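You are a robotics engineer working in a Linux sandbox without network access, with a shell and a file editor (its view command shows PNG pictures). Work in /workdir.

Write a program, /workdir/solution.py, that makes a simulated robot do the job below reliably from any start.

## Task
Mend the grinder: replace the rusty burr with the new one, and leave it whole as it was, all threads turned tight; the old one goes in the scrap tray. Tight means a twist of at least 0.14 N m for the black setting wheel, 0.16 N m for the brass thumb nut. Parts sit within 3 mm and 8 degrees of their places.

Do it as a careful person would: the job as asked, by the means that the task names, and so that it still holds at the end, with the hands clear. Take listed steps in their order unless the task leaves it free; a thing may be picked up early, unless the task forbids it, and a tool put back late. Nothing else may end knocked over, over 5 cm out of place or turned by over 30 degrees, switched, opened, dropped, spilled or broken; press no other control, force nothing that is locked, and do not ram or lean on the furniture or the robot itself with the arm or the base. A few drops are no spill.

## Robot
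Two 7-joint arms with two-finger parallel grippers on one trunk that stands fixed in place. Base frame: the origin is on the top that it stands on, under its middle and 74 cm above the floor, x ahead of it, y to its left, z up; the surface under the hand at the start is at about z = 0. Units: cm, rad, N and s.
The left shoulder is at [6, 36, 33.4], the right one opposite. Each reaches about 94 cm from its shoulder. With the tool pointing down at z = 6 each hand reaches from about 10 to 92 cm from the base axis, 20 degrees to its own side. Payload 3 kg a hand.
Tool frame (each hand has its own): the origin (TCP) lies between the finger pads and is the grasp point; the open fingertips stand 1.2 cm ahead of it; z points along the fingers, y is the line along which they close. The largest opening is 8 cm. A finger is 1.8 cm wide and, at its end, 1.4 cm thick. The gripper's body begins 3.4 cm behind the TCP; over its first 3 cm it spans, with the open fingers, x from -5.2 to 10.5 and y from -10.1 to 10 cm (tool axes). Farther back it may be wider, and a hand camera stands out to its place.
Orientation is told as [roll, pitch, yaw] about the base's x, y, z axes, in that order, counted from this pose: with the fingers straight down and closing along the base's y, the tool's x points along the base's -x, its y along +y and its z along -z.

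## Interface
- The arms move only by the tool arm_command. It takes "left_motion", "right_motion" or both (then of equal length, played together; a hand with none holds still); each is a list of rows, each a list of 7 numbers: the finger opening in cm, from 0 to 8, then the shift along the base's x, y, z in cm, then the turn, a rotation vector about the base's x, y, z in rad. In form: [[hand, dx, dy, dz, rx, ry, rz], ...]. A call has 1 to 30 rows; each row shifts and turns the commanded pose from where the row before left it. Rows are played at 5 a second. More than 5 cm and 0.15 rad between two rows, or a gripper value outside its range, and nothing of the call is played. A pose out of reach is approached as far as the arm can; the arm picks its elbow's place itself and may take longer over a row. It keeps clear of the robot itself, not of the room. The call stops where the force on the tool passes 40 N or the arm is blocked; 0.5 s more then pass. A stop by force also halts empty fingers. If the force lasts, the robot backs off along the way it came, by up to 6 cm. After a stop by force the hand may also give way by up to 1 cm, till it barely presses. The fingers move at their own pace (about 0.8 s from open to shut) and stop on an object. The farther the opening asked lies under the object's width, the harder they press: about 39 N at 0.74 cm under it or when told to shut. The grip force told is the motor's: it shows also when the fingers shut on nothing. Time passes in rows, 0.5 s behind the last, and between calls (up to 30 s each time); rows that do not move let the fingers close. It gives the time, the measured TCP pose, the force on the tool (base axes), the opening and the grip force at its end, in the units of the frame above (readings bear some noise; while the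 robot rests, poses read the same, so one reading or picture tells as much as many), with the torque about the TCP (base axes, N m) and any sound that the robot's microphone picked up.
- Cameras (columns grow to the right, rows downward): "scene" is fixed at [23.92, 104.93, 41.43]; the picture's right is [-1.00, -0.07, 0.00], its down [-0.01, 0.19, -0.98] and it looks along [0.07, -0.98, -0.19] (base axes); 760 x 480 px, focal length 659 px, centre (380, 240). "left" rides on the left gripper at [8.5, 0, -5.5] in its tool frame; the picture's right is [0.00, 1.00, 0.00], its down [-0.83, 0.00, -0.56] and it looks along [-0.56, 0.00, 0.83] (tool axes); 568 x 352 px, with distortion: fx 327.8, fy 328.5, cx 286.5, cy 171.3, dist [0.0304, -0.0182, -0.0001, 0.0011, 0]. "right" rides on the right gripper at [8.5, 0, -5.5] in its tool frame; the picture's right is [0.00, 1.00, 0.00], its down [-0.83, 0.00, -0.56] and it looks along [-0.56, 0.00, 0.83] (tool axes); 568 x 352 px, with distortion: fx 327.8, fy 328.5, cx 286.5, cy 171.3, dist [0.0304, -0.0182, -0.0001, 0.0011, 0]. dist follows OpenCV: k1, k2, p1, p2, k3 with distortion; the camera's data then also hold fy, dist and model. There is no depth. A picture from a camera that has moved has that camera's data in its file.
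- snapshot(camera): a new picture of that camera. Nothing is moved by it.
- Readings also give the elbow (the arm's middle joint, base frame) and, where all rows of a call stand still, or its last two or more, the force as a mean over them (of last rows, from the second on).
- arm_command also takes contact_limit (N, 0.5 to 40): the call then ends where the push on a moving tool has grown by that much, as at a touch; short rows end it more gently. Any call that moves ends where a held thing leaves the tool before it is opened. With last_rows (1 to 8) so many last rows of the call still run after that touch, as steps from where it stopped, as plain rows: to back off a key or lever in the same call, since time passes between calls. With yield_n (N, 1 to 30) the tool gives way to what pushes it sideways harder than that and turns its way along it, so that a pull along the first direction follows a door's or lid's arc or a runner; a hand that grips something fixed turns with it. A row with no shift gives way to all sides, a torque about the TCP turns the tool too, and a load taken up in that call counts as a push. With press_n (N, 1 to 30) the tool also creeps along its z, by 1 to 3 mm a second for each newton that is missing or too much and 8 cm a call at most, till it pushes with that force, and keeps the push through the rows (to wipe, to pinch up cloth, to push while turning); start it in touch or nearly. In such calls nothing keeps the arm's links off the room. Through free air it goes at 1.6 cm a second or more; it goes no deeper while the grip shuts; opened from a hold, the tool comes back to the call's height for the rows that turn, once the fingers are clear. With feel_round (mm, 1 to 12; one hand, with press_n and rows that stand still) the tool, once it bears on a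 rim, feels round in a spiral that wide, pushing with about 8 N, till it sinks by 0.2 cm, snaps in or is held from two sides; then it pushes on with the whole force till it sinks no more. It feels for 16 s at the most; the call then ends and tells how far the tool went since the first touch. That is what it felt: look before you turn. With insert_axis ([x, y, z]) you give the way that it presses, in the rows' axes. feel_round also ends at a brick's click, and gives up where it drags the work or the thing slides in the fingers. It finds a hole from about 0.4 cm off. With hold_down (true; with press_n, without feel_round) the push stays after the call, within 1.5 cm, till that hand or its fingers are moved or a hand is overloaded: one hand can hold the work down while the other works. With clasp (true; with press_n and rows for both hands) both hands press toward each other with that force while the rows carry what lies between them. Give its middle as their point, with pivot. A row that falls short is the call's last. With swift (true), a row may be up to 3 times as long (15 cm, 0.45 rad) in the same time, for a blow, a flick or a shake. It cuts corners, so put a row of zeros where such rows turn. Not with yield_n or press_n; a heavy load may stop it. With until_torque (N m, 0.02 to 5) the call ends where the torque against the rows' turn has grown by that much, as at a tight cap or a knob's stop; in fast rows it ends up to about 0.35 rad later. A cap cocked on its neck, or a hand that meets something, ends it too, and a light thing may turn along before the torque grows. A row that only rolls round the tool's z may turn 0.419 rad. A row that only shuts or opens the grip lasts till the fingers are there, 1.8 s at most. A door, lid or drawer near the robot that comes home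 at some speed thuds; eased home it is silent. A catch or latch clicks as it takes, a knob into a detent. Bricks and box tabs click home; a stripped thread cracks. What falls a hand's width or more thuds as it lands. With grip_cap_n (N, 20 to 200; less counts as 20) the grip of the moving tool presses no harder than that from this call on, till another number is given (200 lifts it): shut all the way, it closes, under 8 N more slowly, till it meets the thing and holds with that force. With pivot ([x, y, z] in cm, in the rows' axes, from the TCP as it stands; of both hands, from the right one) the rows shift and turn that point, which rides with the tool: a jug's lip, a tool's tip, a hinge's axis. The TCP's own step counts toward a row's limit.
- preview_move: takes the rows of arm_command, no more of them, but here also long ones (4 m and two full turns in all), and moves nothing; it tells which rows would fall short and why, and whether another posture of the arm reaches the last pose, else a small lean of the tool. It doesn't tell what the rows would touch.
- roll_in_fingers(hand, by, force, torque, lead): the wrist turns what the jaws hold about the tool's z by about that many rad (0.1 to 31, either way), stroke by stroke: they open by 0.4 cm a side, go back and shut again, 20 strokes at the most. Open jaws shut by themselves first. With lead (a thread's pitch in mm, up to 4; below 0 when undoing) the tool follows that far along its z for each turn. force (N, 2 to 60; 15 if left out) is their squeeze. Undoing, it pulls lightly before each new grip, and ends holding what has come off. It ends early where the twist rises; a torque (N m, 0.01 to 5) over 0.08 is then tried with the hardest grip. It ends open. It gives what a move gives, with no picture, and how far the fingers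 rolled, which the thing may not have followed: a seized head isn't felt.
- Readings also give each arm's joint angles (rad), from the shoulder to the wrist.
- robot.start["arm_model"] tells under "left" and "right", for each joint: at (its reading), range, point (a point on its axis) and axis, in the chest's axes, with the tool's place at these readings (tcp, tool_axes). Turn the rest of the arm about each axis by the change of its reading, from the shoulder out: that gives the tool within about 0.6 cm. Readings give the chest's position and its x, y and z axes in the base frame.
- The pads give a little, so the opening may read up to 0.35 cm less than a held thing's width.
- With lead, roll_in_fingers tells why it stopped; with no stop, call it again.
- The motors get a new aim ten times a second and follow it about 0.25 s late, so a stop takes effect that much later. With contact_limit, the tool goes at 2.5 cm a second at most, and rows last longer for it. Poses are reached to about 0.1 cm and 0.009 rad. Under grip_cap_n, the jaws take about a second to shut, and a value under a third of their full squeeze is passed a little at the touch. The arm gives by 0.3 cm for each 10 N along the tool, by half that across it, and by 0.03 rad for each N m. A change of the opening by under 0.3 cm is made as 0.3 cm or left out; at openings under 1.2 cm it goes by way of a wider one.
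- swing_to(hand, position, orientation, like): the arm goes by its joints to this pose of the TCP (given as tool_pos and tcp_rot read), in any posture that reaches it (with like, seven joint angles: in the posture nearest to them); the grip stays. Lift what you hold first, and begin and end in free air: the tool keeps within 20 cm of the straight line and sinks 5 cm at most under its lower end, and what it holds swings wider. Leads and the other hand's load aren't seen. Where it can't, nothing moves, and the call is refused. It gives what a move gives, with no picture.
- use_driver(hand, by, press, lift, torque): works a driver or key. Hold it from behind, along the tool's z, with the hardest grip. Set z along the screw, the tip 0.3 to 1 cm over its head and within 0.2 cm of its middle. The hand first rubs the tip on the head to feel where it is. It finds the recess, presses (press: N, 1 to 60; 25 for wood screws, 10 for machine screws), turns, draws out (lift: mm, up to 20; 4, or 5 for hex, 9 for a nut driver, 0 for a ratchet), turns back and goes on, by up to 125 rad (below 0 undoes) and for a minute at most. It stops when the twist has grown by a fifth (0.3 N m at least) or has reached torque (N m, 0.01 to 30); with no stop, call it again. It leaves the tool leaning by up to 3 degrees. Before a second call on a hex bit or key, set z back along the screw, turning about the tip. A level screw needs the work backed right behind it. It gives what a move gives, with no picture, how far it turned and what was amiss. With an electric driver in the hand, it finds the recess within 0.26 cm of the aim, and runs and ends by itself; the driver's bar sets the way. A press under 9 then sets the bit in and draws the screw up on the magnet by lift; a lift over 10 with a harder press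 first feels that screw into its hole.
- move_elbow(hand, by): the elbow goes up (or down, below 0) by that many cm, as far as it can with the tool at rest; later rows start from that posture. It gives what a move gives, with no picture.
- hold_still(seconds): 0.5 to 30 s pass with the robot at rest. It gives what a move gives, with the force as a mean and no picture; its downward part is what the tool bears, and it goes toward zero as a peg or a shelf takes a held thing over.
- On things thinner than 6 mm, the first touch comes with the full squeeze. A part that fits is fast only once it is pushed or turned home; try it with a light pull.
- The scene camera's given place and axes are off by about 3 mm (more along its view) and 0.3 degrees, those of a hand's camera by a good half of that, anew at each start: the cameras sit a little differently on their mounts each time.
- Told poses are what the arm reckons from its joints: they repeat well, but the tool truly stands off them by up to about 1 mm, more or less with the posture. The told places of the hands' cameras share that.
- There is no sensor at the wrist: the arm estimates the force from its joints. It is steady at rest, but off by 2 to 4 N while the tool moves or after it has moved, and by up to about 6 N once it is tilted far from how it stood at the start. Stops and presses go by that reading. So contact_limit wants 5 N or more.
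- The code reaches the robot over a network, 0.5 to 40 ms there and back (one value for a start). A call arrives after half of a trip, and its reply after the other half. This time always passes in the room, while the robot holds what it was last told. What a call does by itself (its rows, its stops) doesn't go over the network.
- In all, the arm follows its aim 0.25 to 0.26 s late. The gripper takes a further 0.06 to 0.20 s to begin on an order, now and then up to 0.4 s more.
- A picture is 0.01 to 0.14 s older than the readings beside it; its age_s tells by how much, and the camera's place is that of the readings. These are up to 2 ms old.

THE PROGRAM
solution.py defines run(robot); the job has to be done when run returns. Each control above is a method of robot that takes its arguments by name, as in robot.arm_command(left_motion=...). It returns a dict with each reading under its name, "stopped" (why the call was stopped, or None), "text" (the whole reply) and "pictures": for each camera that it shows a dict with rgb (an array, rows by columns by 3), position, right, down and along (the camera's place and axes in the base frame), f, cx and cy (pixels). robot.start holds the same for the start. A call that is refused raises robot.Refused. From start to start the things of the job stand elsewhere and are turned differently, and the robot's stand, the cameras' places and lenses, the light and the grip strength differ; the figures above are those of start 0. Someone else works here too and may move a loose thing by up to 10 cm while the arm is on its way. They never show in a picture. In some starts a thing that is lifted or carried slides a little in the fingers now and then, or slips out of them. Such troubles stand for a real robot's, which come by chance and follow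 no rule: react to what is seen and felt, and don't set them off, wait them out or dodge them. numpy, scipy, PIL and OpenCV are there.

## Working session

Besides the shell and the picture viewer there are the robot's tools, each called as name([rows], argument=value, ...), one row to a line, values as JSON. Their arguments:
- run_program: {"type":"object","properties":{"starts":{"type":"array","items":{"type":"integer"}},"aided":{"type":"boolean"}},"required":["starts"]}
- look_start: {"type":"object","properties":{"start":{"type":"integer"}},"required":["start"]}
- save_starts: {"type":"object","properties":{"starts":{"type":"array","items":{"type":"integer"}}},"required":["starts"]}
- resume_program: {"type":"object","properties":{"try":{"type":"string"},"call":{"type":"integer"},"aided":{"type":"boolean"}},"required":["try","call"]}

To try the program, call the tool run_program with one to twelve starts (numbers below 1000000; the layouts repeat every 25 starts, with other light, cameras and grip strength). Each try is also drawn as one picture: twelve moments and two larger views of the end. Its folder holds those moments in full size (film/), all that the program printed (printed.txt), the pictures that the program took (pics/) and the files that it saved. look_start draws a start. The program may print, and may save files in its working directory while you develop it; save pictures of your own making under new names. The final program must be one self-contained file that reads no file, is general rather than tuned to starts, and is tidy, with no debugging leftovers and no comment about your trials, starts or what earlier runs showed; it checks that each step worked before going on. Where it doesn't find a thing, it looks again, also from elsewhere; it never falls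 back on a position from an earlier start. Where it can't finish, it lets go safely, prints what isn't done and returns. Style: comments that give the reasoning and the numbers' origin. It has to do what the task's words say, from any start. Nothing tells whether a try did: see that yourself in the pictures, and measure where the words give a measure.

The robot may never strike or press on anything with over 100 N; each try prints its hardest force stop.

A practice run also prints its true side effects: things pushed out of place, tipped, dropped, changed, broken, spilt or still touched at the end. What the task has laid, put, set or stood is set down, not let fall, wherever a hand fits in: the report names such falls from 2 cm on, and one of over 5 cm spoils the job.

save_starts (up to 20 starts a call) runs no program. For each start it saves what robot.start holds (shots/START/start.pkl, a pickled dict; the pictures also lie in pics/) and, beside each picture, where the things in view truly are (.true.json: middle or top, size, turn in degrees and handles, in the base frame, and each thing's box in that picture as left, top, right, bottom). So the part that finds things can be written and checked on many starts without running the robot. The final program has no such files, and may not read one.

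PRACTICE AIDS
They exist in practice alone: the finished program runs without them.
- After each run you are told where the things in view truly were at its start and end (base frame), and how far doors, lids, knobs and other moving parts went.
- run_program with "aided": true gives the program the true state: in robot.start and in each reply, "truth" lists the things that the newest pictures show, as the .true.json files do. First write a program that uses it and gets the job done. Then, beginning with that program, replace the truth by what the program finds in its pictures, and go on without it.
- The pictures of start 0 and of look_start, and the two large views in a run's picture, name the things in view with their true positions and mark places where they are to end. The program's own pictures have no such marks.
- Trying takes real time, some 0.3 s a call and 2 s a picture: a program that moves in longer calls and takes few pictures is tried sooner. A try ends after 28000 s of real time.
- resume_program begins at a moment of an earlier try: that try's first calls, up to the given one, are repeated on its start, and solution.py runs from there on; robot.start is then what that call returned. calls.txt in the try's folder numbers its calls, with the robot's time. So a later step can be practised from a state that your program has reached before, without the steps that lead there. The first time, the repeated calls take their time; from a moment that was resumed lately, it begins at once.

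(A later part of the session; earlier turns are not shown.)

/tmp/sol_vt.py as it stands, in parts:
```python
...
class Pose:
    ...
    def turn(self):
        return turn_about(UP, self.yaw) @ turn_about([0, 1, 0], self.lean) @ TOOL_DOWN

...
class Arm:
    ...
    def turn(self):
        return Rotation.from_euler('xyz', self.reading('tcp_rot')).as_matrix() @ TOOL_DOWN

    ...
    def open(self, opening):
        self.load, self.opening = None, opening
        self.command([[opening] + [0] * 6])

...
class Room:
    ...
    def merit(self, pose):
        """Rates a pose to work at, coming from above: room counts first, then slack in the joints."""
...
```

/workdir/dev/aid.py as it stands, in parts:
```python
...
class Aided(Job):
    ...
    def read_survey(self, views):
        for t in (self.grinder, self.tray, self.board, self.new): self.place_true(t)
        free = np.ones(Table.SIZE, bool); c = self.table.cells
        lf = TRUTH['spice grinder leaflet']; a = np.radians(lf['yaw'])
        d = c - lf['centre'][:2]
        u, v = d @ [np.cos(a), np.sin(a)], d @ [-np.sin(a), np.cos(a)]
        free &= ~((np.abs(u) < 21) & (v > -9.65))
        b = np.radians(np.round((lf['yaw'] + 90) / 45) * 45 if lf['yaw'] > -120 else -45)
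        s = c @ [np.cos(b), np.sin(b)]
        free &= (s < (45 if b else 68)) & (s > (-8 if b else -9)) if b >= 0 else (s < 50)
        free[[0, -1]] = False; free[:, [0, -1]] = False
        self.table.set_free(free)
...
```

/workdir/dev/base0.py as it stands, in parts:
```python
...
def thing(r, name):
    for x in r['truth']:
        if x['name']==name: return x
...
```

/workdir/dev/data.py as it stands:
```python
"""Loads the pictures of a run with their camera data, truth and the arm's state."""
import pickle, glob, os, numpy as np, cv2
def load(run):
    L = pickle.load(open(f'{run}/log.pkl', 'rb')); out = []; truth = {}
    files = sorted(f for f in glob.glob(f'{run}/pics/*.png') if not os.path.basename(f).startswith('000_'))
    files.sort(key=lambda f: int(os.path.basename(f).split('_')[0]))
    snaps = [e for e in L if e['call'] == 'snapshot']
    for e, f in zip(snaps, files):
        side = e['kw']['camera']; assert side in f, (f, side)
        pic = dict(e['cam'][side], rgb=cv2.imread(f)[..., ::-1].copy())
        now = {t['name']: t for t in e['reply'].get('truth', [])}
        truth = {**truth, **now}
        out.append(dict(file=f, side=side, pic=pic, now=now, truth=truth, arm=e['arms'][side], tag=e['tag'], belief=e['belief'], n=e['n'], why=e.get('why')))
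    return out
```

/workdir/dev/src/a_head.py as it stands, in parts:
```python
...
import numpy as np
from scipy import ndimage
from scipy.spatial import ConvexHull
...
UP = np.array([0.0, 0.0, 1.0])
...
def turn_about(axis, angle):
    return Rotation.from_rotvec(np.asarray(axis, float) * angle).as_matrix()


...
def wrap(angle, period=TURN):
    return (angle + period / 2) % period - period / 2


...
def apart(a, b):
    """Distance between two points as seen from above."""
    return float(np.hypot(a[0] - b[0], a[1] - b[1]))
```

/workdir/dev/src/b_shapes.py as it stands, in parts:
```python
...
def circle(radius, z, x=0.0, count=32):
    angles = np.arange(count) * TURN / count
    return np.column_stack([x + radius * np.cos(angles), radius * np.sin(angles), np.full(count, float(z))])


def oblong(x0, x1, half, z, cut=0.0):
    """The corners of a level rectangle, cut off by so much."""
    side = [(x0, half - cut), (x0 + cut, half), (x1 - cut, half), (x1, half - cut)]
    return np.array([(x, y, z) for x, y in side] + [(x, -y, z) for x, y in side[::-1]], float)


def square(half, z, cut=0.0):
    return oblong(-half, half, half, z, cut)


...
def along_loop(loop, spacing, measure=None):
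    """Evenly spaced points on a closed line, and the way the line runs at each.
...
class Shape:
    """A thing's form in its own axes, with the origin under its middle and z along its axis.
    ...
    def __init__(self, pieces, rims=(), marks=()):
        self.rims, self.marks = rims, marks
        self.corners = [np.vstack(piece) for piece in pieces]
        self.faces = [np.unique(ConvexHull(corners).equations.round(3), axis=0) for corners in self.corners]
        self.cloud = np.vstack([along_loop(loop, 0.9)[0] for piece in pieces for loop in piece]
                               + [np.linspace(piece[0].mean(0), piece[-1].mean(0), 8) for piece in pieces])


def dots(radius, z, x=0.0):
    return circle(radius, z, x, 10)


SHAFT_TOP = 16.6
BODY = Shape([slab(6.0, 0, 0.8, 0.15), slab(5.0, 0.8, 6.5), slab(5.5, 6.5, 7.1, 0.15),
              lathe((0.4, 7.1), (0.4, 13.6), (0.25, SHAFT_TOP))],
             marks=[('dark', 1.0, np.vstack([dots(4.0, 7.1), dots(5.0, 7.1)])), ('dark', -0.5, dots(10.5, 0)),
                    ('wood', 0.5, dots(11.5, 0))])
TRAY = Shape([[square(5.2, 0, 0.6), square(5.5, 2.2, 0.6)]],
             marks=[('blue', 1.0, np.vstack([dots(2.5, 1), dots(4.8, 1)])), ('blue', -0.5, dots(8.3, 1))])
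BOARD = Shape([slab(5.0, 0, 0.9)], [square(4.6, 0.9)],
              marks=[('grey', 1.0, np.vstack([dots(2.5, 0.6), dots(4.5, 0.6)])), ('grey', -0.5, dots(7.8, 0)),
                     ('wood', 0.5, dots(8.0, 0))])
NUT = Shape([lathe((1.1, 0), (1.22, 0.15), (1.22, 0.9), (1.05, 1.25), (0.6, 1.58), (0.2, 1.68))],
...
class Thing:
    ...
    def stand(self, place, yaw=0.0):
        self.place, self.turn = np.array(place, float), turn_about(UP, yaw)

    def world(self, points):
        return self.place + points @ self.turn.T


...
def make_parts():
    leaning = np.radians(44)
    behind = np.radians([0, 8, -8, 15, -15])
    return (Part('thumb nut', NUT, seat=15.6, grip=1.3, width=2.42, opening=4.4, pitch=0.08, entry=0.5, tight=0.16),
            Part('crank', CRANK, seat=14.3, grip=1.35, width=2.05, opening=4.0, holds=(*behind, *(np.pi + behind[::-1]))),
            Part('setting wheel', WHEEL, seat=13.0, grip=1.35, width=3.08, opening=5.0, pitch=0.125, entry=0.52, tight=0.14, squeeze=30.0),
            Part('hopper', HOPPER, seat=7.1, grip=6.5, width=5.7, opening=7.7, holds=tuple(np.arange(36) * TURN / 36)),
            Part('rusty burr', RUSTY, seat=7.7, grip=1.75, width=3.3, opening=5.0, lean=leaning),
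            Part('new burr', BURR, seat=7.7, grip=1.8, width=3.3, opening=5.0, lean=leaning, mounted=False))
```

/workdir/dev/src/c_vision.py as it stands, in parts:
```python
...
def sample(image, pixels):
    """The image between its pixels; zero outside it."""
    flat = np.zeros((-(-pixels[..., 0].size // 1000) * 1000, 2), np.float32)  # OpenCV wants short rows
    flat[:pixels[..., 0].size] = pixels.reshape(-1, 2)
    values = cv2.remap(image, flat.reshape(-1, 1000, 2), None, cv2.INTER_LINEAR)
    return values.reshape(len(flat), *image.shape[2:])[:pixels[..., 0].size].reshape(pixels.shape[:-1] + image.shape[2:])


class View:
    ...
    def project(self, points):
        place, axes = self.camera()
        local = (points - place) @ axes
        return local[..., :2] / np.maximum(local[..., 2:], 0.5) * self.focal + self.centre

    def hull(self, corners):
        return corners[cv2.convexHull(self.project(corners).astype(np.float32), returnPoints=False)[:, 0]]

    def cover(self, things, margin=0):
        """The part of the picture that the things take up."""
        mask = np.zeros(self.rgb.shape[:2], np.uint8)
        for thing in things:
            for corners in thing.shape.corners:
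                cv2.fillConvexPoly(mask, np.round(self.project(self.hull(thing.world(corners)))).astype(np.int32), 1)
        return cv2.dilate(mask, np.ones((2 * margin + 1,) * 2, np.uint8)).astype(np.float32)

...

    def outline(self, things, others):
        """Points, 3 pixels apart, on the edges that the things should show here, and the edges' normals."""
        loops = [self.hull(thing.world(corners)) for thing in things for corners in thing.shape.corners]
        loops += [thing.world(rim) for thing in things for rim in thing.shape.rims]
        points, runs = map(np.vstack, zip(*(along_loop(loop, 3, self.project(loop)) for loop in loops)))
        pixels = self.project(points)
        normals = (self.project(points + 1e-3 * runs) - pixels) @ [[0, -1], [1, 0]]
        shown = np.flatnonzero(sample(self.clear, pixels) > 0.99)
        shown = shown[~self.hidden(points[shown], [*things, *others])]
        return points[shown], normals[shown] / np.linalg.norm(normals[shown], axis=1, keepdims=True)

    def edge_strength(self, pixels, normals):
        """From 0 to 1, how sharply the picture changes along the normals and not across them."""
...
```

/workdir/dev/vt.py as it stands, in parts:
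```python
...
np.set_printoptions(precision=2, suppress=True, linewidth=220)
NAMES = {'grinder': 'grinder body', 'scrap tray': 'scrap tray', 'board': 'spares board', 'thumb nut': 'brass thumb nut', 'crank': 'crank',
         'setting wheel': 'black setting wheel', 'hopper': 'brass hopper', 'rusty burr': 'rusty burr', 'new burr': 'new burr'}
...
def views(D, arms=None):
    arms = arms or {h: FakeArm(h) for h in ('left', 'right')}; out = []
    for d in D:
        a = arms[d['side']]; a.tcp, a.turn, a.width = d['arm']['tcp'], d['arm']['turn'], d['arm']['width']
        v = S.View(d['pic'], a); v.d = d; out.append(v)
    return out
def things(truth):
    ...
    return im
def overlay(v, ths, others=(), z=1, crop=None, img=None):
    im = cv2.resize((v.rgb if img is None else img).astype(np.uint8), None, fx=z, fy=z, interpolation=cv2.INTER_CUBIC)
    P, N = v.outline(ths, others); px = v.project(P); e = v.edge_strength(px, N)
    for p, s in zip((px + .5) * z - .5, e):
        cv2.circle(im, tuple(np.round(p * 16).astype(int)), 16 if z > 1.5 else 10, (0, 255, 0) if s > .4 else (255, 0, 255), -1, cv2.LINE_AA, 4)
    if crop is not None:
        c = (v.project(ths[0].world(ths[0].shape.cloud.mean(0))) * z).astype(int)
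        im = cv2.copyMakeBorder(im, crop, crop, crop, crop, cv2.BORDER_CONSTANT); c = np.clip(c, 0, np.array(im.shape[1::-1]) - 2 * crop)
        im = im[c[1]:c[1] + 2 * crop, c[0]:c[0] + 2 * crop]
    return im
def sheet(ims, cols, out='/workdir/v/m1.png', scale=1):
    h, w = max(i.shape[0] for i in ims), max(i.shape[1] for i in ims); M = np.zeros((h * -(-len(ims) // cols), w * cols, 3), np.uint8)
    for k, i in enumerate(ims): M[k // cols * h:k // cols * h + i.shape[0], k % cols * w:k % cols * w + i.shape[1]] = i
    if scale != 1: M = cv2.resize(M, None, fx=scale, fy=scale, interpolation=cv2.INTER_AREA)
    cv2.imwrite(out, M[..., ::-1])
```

View /workdir/v/m1.png

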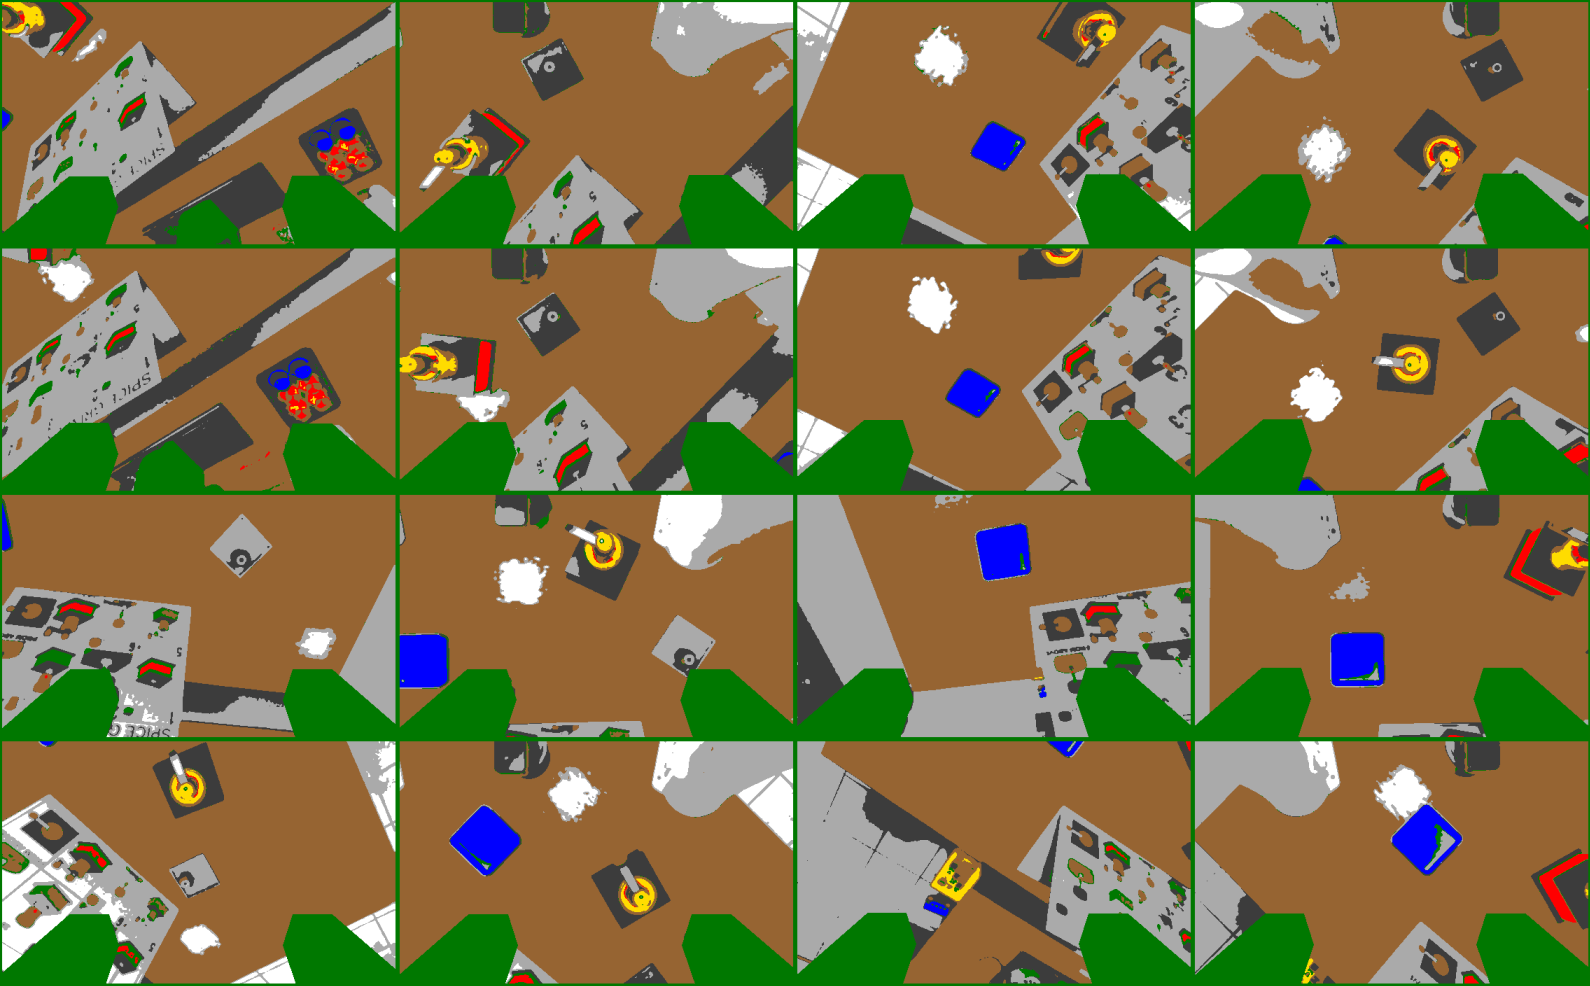

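```bash
cd /workdir; python3 - <<'E'
import re
f='/workdir/dev/src/c_vision.py'; s=open(f).read()
s=s.replace('''    def outline(self, things, others):
        """Points, 3 pixels apart, on the edges that the things should show here, and the edges' normals."""
        loops = [self.hull(thing.world(corners)) for thing in things for corners in thing.shape.corners]
        loops += [thing.world(rim) for thing in things for rim in thing.shape.rims]
''','''    def outline(self, thing, others):
        """Points, 3 pixels apart, on the edges that a thing should show here, and the edges' normals."""
        loops = [self.hull(thing.world(corners)) for corners in thing.shape.corners]
        loops += [thing.world(rim) for rim in thing.shape.rims]
''').replace("[*things, *others])]","[thing, *others])]")
s+='''def colour_scores(shape, views, places, turn, others=()):
    """How well the pictures' colours suit a shape at each of the places; what others cover does not count."""
    clears = [view.clear * (1 - view.cover(others, 2)) for view in views]
    scores = 0.0
    for colour, weight, points in shape.marks:
        found = seen = 0.0
        for view, clear in zip(views, clears):
            pixels = view.project(places[:, None] + points @ turn.T)
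            found = found + sample(view.colours[colour] * clear, pixels).mean(1)
            seen = seen + sample(clear, pixels).mean(1)
        scores = scores + weight * found / (seen + 0.2)  # so that a glimpse counts for less than a full view
    return scores


def peaks(scores, places, count, spacing):
    """The indices of the best places that lie at least so far apart."""
    scores, best = scores.copy(), []
    while len(best) < count and scores.max() > -np.inf:
        best.append(np.argmax(scores))
        scores[np.hypot(*(places[:, :2] - places[best[-1], :2]).T) < spacing] = -np.inf
    return best


def on_level(shift, turn=0.0):
    """The slack of a thing that stands on a level face."""
    return np.diag([shift, shift, 0, 0, 0, turn])[[0, 1, 5] if turn else [0, 1]]


def fit(thing, views, slack, others=(), learn_mount=False):
    """Move a thing till its edges lie on those of the pictures; gives how well they do, from 0 to 1.

    slack has a row (shift, turn) for each way in which the thing may be off, sized by how far.
    With learn_mount, the camera's place on its hand is set right along with it.
    """
    mount, free = views[0].mount, len(slack)
    if learn_mount:  # the task gives about 2 mm and 0.2 degrees
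        slack = block_diag(slack, np.diag([0.2] * 3 + [0.004] * 3))
    start = thing.place, thing.turn, mount.copy()

    def put(amounts):
        change = amounts @ slack
        thing.place, thing.turn = start[0] + change[:3], turn_about(change[3:6], 1) @ start[1]
        if learn_mount:
            mount[:] = start[2] + change[6:]

    amounts, quality = np.zeros(len(slack)), 0.0
    dice = np.random.default_rng(0)
    for spread in (1.0, 0.25, 0.0, 0.0):
        outlines = [(view, *view.outline(thing, others)) for view in views]
        outlines = [(view, (points - thing.place) @ thing.turn, normals) for view, points, normals in outlines if len(points)]
        if sum(len(points) for _, points, _ in outlines) < 12:
            return 0.0

        # How far each edge point moves along its normal for each way of being off ...
        def offsets(amounts):
            put(amounts)
            return np.concatenate([(view.project(thing.world(points)) * normals).sum(1) for view, points, normals in outlines])
        moves = np.column_stack([offsets(amounts + 0.01 * way) for way in np.eye(len(slack))])
        moves = 100 * (moves - offsets(amounts)[:, None])
        # ... and the picture's edges along that normal, in steps of half a pixel.
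        reach = min(spread * np.abs(moves).sum(1).max(), 40) + 5
        steps = np.arange(-2 * int(reach), 2 * int(reach) + 1) / 2
        edges = np.vstack([view.edge_strength(view.project(thing.world(points))[:, None] + steps[:, None] * normals[:, None], normals[:, None])
                           for view, points, normals in outlines])
        rows = np.arange(len(edges))
        at = lambda table, shifts: table[rows, np.clip(np.round(2 * (shifts - steps[0])).astype(int), 0, len(steps) - 1)]

        change = np.zeros(len(slack))
        if spread:  # try many poses at once, as the nearest edge need not be the right one
            trials = np.zeros((2000, len(slack)))
            trials[1:, :free] = dice.uniform(-spread, spread, (1999, free))
            scores = at(ndimage.gaussian_filter1d(edges, 2.0), trials @ moves.T).mean(1)
            change = trials[np.argmax(scores - 0.02 * ((amounts + trials) ** 2).sum(1))]
        for _ in range(8):  # each point is drawn toward the strong edges within a pixel or two of it
            pull = edges ** 4 * np.exp(-0.5 * ((steps - (moves @ change)[:, None]) / 1.3) ** 2)
            mass = pull.sum(1) + 1e-9
            weighted = moves.T * (mass / (mass + 0.2))
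            change = np.linalg.solve(weighted @ moves + 4 * np.eye(len(slack)), weighted @ (pull @ steps / mass) - 4 * amounts)
        amounts = amounts + change
        put(amounts)
        quality = at(edges, moves @ change).sum() / (len(edges) + 5)
    return quality


'''
open(f,'w').write(s)

f='/workdir/dev/src/b_shapes.py'; s=open(f).read()
s=s.replace('''        self.rims, self.marks = rims, marks
''','''        self.pieces, self.rims, self.marks = list(pieces), list(rims), list(marks)
''').replace('''for piece in pieces])


def dots''','''for piece in pieces])

    def carrying(self, other, height, yaw):
        """This shape with another one on its axis."""
        moved = lambda points: points @ turn_about(UP, yaw).T + height * UP
        return Shape(self.pieces + [[moved(loop) for loop in piece] for piece in other.pieces],
                     self.rims + [moved(rim) for rim in other.rims], self.marks)


def dots''')
open(f,'w').write(s)
E
sed -i 's/^from scipy import ndimage$/from scipy import ndimage\nfrom scipy.linalg import block_diag/' dev/src/a_head.py
python3 - <<'E'
f='/workdir/dev/vt.py'; s=open(f).read()
s=s.replace("def overlay(v, ths,","def overlay(v, th,").replace("v.outline(ths, others)","v.outline(th, others)").replace("ths[0].world(ths[0].shape","th.world(th.shape")
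s+='''def stacked(T, names=None):
    g = T['grinder']; sh = S.BODY
    for k, p in T.items():
        if isinstance(p, S.Part) and S.apart(p.place, g.place) < .4 and abs(p.place[2] - p.seat) < .25: sh = sh.carrying(p.shape, p.seat, p.yaw - g.yaw)
    g.shape = sh; return g
'''
open(f,'w').write(s)
E
cat > /tmp/t.py <<'E'
import sys; sys.path.insert(0,'/workdir/dev')
from vt import *
import time
ims=[]
for s in (26,28,30,33,35,38,42,44,45,49):
    D=load(f'/workdir/runs/020_start{s}')[4:]
    if not D: continue
    V=views(D); T=things(D[-1]['truth']); g=stacked(T); p0,y0=g.place.copy(),g.yaw
    t=time.time(); q=S.fit(g,V,S.on_level(.6,.05),learn_mount=True)
    print(s,len(V),'q %.2f'%q,g.place-p0,'%.2f'%np.degrees(g.yaw-y0),V[0].mount[:3],np.degrees(V[0].mount[3:]),'%.1fs'%(time.time()-t))
    if s==26: ims=[overlay(V[k],g,z=2)[:,160:-160] for k in (2,3,4,6)]
sheet(ims,2)
E
python3 /tmp/t.py
```

```text
26 7 q 0.56 [0.08 0.09 0.  ] -0.32 [ 0.14  0.15 -0.14] [ 0.25 -0.03 -0.06] 1.6s
28 7 q 0.58 [-0.03 -0.09  0.  ] -0.72 [0.   0.06 0.02] [ 0.3  -0.05 -0.06] 1.7s
30 4 q 0.58 [0.04 0.08 0.  ] -0.26 [-0.14 -0.01 -0.1 ] [0.16 0.04 0.06] 0.8s
35 4 q 0.62 [0.04 0.06 0.  ] -0.35 [0.09 0.08 0.14] [0.57 0.15 0.09] 1.0s
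38 4 q 0.60 [0.13 0.04 0.  ] -0.19 [-0.01  0.05  0.22] [ 0.21 -0.03 -0.02] 1.1s
42 6 q 0.60 [0.02 0.03 0.  ] 0.53 [0.04 0.43 0.23] [0.43 0.17 0.11] 1.9s
44 4 q 0.58 [-0.1  -0.04  0.  ] 0.27 [-0.19  0.28  0.4 ] [ 0.7  -0.09 -0.01] 1.0s
45 3 q 0.58 [-0.15 -0.1   0.  ] -0.08 [ 0.01  0.1  -0.11] [0.59 0.34 0.24] 0.7s
```

View /workdir/v/m1.png

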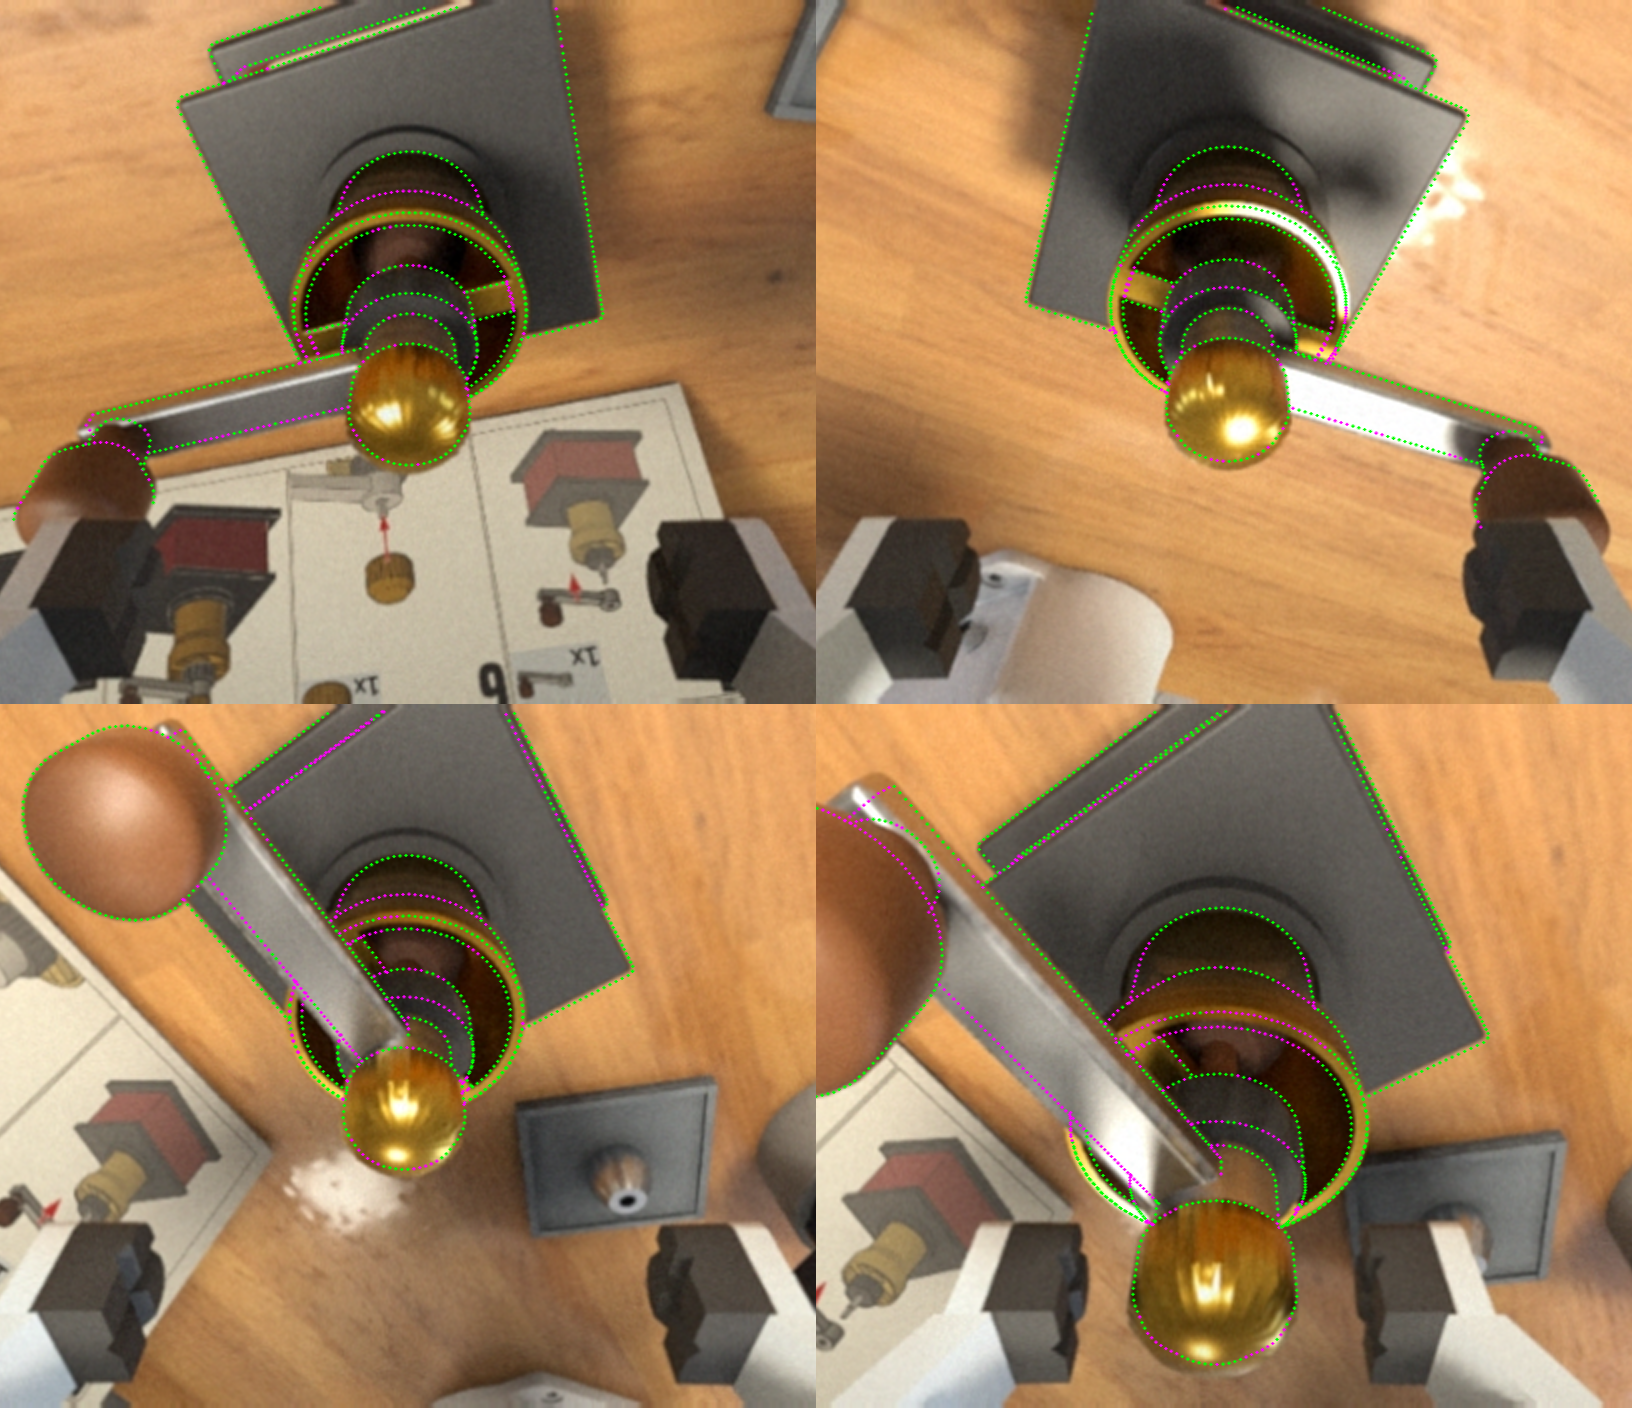

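```bash
cd /workdir; python3 - <<'E'
f='/workdir/dev/src/c_vision.py'; s=open(f).read()
s+='''def find(thing, views, places, turns, others=(), tries=2):
    """Set a thing where the pictures show it best, among the places and turns; gives that merit.

    Its colours pick the likely places and its edges decide among them.
    """
    size = np.ptp(thing.shape.cloud[:, 1])
    scores = np.array([colour_scores(thing.shape, views, places, turn, others) for turn in turns])
    found = []
    for index in peaks(scores.max(0), places, tries, size / 2):
        thing.place, thing.turn = places[index], turns[np.argmax(scores[:, index])]
        edges = fit(thing, views, on_level(1.3, 0.2 * (len(turns) > 1)), others)
        colours = colour_scores(thing.shape, views, thing.place[None], thing.turn, others)[0]
        found.append((edges + 0.5 * colours, thing.place, thing.turn))
    merit, thing.place, thing.turn = max(found, key=lambda item: item[0])
    return merit


def grid(middle, reach, step, z=0.0):
    """Places on a level disc."""
    offsets = np.arange(-reach, reach + 1e-6, step)
    return np.array([(middle[0] + x, middle[1] + y, z) for x in offsets for y in offsets if np.hypot(x, y) <= reach])


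def level_turns(period, step=np.radians(15)):
    return [turn_about(UP, yaw) for yaw in np.arange(0, period - 1e-6, step)]


'''
open(f,'w').write(s)
f='/workdir/dev/src/b_shapes.py'; s=open(f).read()
s=s.replace('''def dots(radius, z, x=0.0):
    return circle(radius, z, x, 10)
''','''def dots(radius, z, x=0.0):
    return circle(radius, z, x, 10)


def frame(half, z):
    return along_loop(square(half, z), half / 2)[0]
''')
s=s.replace('''marks=[('dark', 1.0, np.vstack([dots(4.0, 7.1), dots(5.0, 7.1)])), ('dark', -0.5, dots(10.5, 0)),
                    ('wood', 0.5, dots(11.5, 0))])''','''marks=[('grey', 1.0, frame(4.7, 7.1)), ('grey', -0.7, frame(6.8, 7.1)), ('wood', 0.3, dots(11.5, 0))])''')
s=s.replace('''marks=[('blue', 1.0, np.vstack([dots(2.5, 1), dots(4.8, 1)])), ('blue', -0.5, dots(8.3, 1))])''','''marks=[('blue', 1.0, frame(4.5, 1.5)), ('blue', -0.7, frame(6.5, 1.5))])''')
s=s.replace('''marks=[('grey', 1.0, np.vstack([dots(2.5, 0.6), dots(4.5, 0.6)])), ('grey', -0.5, dots(7.8, 0)),
                     ('wood', 0.5, dots(8.0, 0))])''','''marks=[('grey', 1.0, frame(4.2, 0.6)), ('grey', -0.7, frame(6.0, 0.6)), ('wood', 0.3, frame(6.0, 0.6))])''')
s=s.replace("self.rims + [moved(rim) for rim in other.rims], self.marks)","self.rims + [moved(rim) for rim in other.rims],\n                     self.marks + [(colour, weight / 2, moved(points)) for colour, weight, points in other.marks if colour == 'brass'])")
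open(f,'w').write(s)
E
cat > dev/src/cz_table.py <<'E'
class Table:
    """Where the table top is free, on a grid of 1 cm.  All else counts as a wall."""

    CORNER = np.array([-14.0, -70.0])
    SIZE = (98, 141)
    WALL = 42.0  # as high as the tallest thing on the counter behind

    def __init__(self, views):
        self.cells = np.dstack([*(np.indices(self.SIZE) + self.CORNER[:, None, None]), np.zeros(self.SIZE)])
        self.views = views
        bare = np.any([sample(self.bare(view), view.project(self.cells)) > 0.5 for view in views], axis=0)
        # The counter is of wood too, but its side parts it from the top on which the robot stands.
        patches, _ = ndimage.label(ndimage.binary_opening(bare, np.ones((3, 3))))
        near = patches[(patches > 0) & (np.linalg.norm(self.cells, axis=2) < 45)]
        self.top = patches == np.argmax(np.bincount(near, minlength=2))
        self.wall_in([], [])

    @staticmethod
    def bare(view):
        """The wood in a picture, with the lamps' glare on it."""
        wood = view.colours['wood'] > 0
        holes, count = ndimage.label(ndimage.binary_fill_holes(wood) & ~wood)
        shade = ndimage.mean(view.colours['dark'] + view.colours['blue'], holes, np.arange(count + 1))
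        return (wood | ((holes > 0) & (shade[holes] < 0.1))).astype(np.float32)

    def wall_in(self, things, posts):
        """Leave as wall only what neither the things, which may move, nor the robot's posts account for."""
        strange, covered = np.zeros((2, *self.SIZE), bool)
        for view in self.views:
            pixels = view.project(self.cells)
            shown, behind = sample(view.clear, pixels) > 0.5, sample(view.cover(things, 6), pixels) > 0
            strange |= shown & ~behind
            covered |= shown & behind
        free = self.top | (covered & ~strange)
        for post in posts:
            free |= np.linalg.norm(self.cells[..., :2] - post[:2], axis=2) < 17
        free |= ~ndimage.binary_opening(~free, np.ones((3, 3)))
        self.gaps = ndimage.distance_transform_edt(free)
        face = self.cells[~free & ndimage.binary_dilation(free)][::2]
        roof = self.cells[::4, ::4][~free[::4, ::4]]
        self.walls = np.vstack([face + z * UP for z in np.arange(2, self.WALL + 1, 4)] + [roof + self.WALL * UP])

    def places(self, step=1):
        """The places on the top, and those that things on it may hide."""
        return self.cells[::step, ::step][ndimage.distance_transform_edt(~self.top)[::step, ::step] < 9]

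    def gap(self, points):
        return ndimage.map_coordinates(self.gaps, (points[:, :2] - self.CORNER).T, order=1)


E
cat > /tmp/t.py <<'E'
import sys; sys.path.insert(0,'/workdir/dev')
from vt import *
import time,glob
ims=[]
for run in sorted(glob.glob('/workdir/runs/020_start*')):
    D=load(run); V=views(D[:4]); T=things(D[-1]['truth']); t0=time.time()
    tab=S.Table(V)
    g=S.Thing('grinder',S.BODY.carrying(S.HOPPER,7.1,0).carrying(S.NUT,15.6,0)); tray=S.Thing('scrap tray',S.TRAY); board=S.Thing('board',S.BOARD)
    s=run[-2:]; known=[]
    for th in (g,tray,board):
        m=S.find(th,V,tab.places(2),S.level_turns(np.pi/2),known); known.append(th)
        t=T.get(th.name)
        s+=' | %s %.2f'%(th.name[:5],m)+(' %s %.1f'%((th.place-t.place)[:2],np.degrees(S.wrap(th.yaw-t.yaw,np.pi/2))) if t else ' at %s'%th.place[:2])
    g.shape=g.shape.carrying(S.CRANK,14.3,0); qs=[]; p,y=g.place,g.yaw
    for k in range(4):
        g.stand(p,y+k*np.pi/2); qs.append(S.fit(g,V,S.on_level(.2,.03)))
    g.stand(p,y+np.argmax(qs)*np.pi/2)
    s+=' | quad %s %.0f'%(np.array(qs),np.degrees(S.wrap(g.yaw-T['grinder'].yaw)))
    b=S.Thing('new burr',S.BURR); m=S.find(b,V,S.grid(board.place,4,1,0.6),[np.eye(3)],[g],tries=9)
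    s+=' | burr %.2f %s'%(m,(b.place-T['new burr'].place)[:2])
    tab.wall_in(known+[b],[(0,0),(6,36),(6,-36)])
    print(s,'%.0fs'%(time.time()-t0),len(tab.walls))
    im=np.zeros(tab.SIZE+(3,),np.uint8); im[tab.gaps>0]=(90,90,90); im[tab.top]=(200,150,90)
    im=cv2.resize(im,None,fx=4,fy=4,interpolation=cv2.INTER_NEAREST)
    px=lambda P:((np.array(P)[...,:2]-tab.CORNER+.5)*4)[...,::-1].astype(np.int32)
    for th in known: cv2.polylines(im,[px(th.world(S.square(5.5,0)))],True,(255,255,255))
    lf=D[-1]['truth']['spice grinder leaflet']; cv2.polylines(im,[px(lf['centre']+S.oblong(-21,21,9.65,0)@S.turn_about(S.UP,np.radians(lf['yaw'])).T)],True,(0,255,0))
    ims.append(im)
sheet(ims,3)
E
python3 /tmp/t.py
```

```text
25 | grind 1.57 [ 0.16 -0.07] -0.3 | scrap 1.18 [-0.06 -0.07] 0.0 | board 1.16 at [50.99 25.3 ] | quad [0.61 0.59 0.71 0.6 ] -0 | burr 1.07 [-0.01 -0.13] 2s 2554Traceback (most recent call last):
  File "/tmp/t.py", line 27, in <module>
    lf=D[-1]['truth']['spice grinder leaflet']; cv2.polylines(im,[px(lf['centre']+S.oblong(-21,21,9.65,0)@S.turn_about(S.UP,np.radians(lf['yaw'])).T)],True,(0,255,0))
       ~~~~~~~~~~~~~~^^^^^^^^^^^^^^^^^^^^^^^^^
KeyError: 'spice grinder leaflet'
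```

View /workdir/v/m1.png

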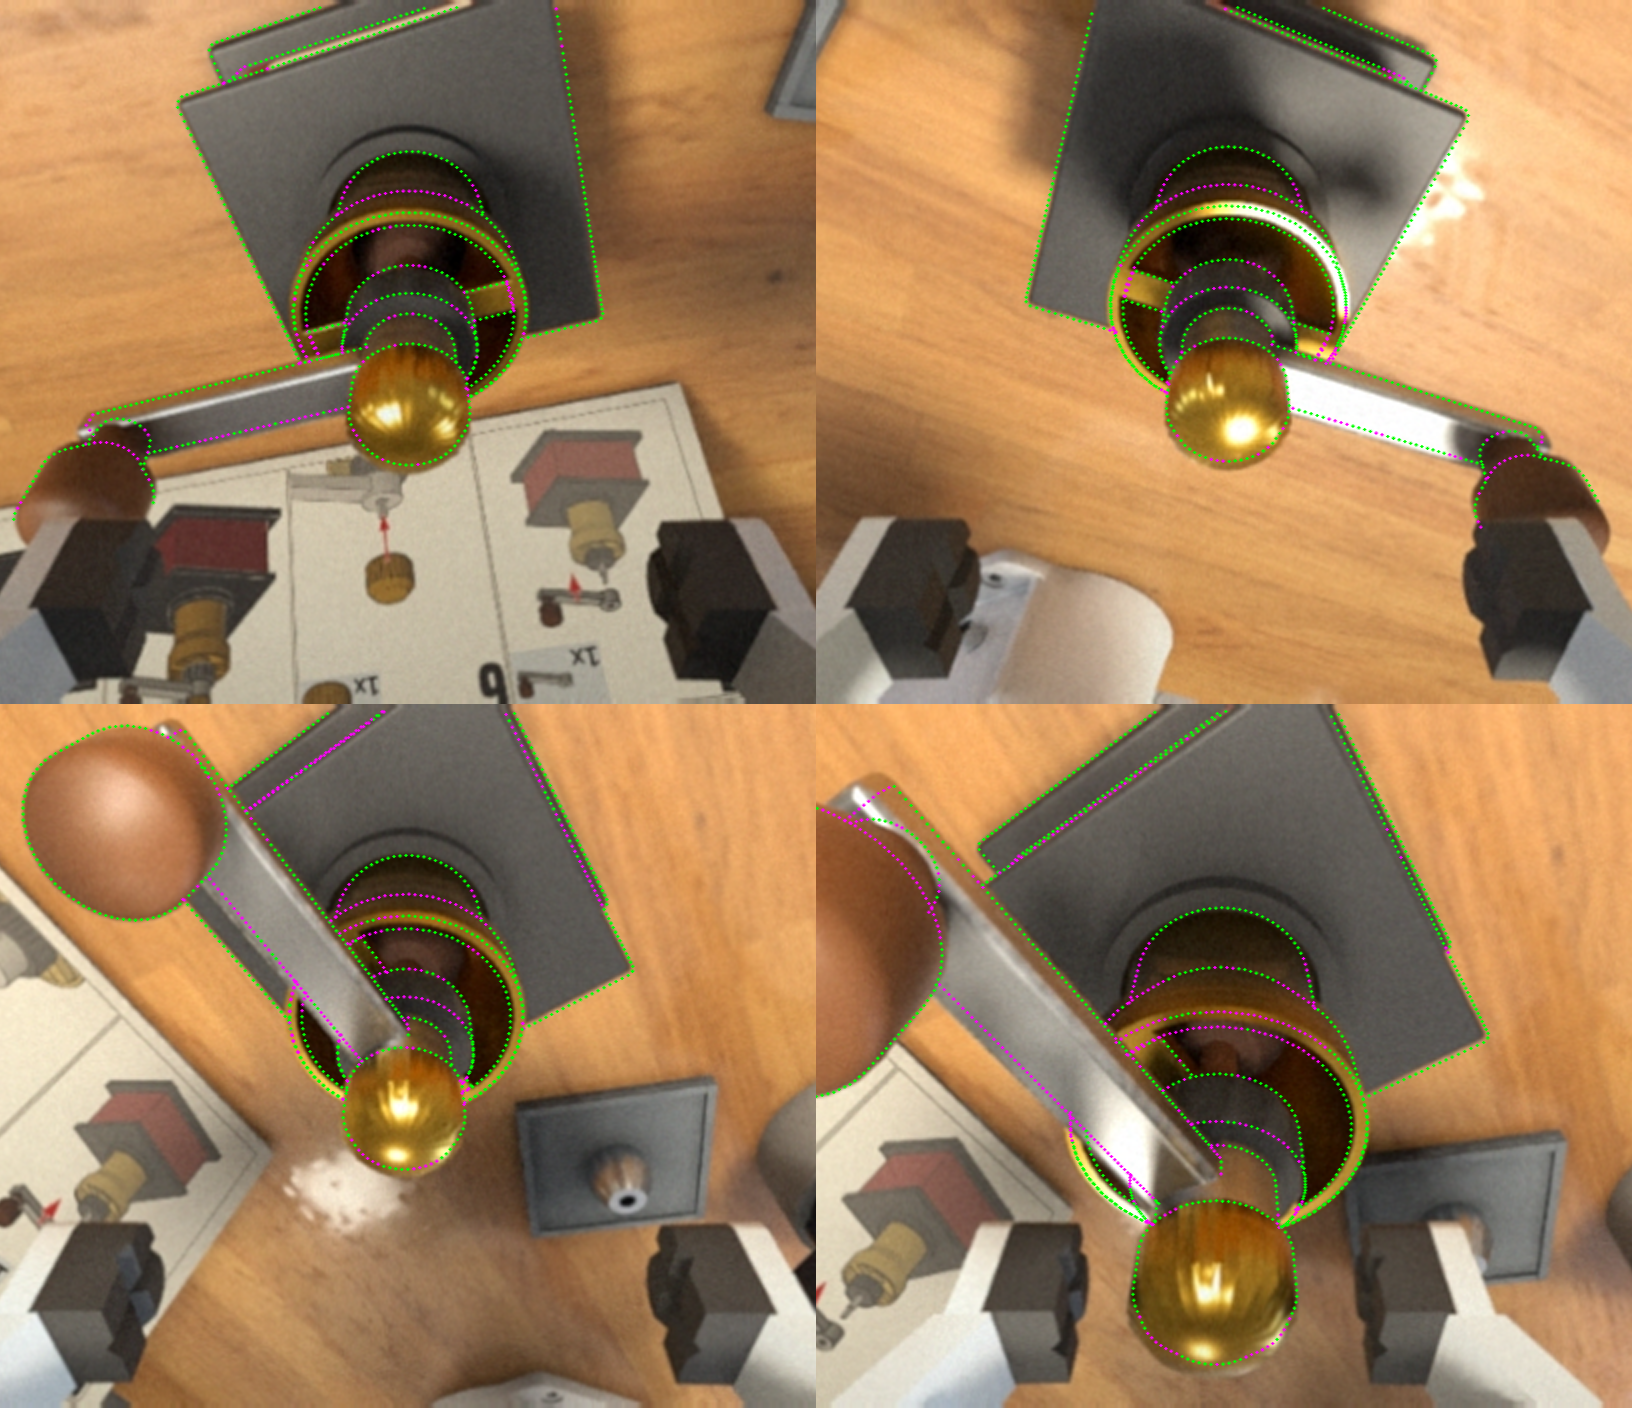

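```bash
cd /workdir; sed -i "s/^    lf=D\[-1\]\['truth'\]\['spice grinder leaflet'\]; /    lf=D[-1]['truth'].get('spice grinder leaflet')\n    if lf: /; s/T\['grinder'\].yaw)))/T.get('grinder',g).yaw)))/; s/T\['new burr'\].place/T.get('new burr',board).place/; s/sheet(ims,3)/sheet(ims,4,scale=.7)/" /tmp/t.py; cp /tmp/t.py dev/t_survey.py; python3 /tmp/t.py
```

```text
25 | grind 1.57 [ 0.16 -0.07] -0.3 | scrap 1.18 [-0.06 -0.07] 0.0 | board 1.16 at [50.99 25.3 ] | quad [0.61 0.59 0.71 0.6 ] -0 | burr 1.07 [-0.01 -0.13] 3s 2554
26 | grind 1.36 [0.01 0.11] 0.4 | scrap 1.13 [-0.31  0.26] -0.3 | board 1.15 [0.13 0.14] 0.3 | quad [0.54 0.55 0.54 0.61] 0 | burr 1.04 [0.18 0.12] 4s 2111
28 | grind 1.40 [-0.08 -0.16] -0.6 | scrap 1.15 [-0.35 -0.02] 0.4 | board 1.20 [ 0.12 -0.1 ] -0.6 | quad [0.54 0.56 0.66 0.52] -1 | burr 1.10 [ 0.03 -0.12] 3s 2163
30 | grind 1.42 [-0.08  0.23] -0.2 | scrap 1.20 [-0.12  0.2 ] 0.1 | board 1.16 [-0.31  0.11] -0.7 | quad [0.56 0.57 0.64 0.53] -0 | burr 1.11 [-0.33  0.12] 3s 2494
33 | grind 1.44 [-0.08  0.01] -0.3 | scrap 1.13 at [ 52.08 -33.11] | board 1.15 at [13.27  4.75] | quad [0.6  0.56 0.66 0.53] -0 | burr 0.68 [1.96 2.94] 2s 2136
35 | grind 1.49 [-0.22 -0.06] -0.2 | scrap 1.21 [-0.2  -0.07] -0.0 | board 1.14 [-0.69 -0.24] 0.3 | quad [0.58 0.62 0.62 0.7 ] -0 | burr 0.66 [-0.7  -5.82] 2s 2511
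38 | grind 1.42 [ 0.14 -0.09] -0.7 | scrap 1.19 [-0.09 -0.08] 0.4 | board 1.07 [-0.1  -0.45] 0.4 | quad [0.59 0.58 0.63 0.54] -1 | burr 0.92 [-0.1  -0.47] 2s 2567
39 | grind 1.41 [ 0.01 -0.07] -0.1 | scrap 1.09 at [ 52.11 -34.21] | board 1.11 at [15.21  2.39] | quad [0.64 0.55 0.57 0.57] -0 | burr 1.01 [ 0.11 -0.08] 2s 2052
42 | grind 1.43 [-0.26  0.06] 0.7 | scrap 1.21 [-0.42  0.06] 0.4 | board 1.13 [-0.28 -0.09] -0.1 | quad [0.57 0.6  0.54 0.68] 1 | burr 0.78 [-0.06  1.  ] 3s 2705
44 | grind 1.48 [-0.04  0.04] -0.8 | scrap 1.20 [-0.1   0.05] 0.3 | board 1.12 [-0.22 -0.14] -0.2 | quad [0.57 0.6  0.6  0.68] -1 | burr 1.02 [-0.14 -0.19] 3s 2490
45 | grind 1.52 [-0.01 -0.15] -0.2 | scrap 1.14 [-0.6   0.45] -1.0 | board 1.13 [ 0.   -0.22] -0.3 | quad [0.6  0.61 0.63 0.71] -0 | burr 0.63 [ 2.38 -6.18] 3s 2156
49 | grind 1.45 [-0.26 -0.03] 0.1 | scrap 1.13 at [ 50.81 -32.3 ] | board 1.17 [-0.26  0.01] -0.1 | quad [0.59 0.62 0.61 0.71] 0 | burr 1.06 [-0.26  0.04] 2s 2253
```

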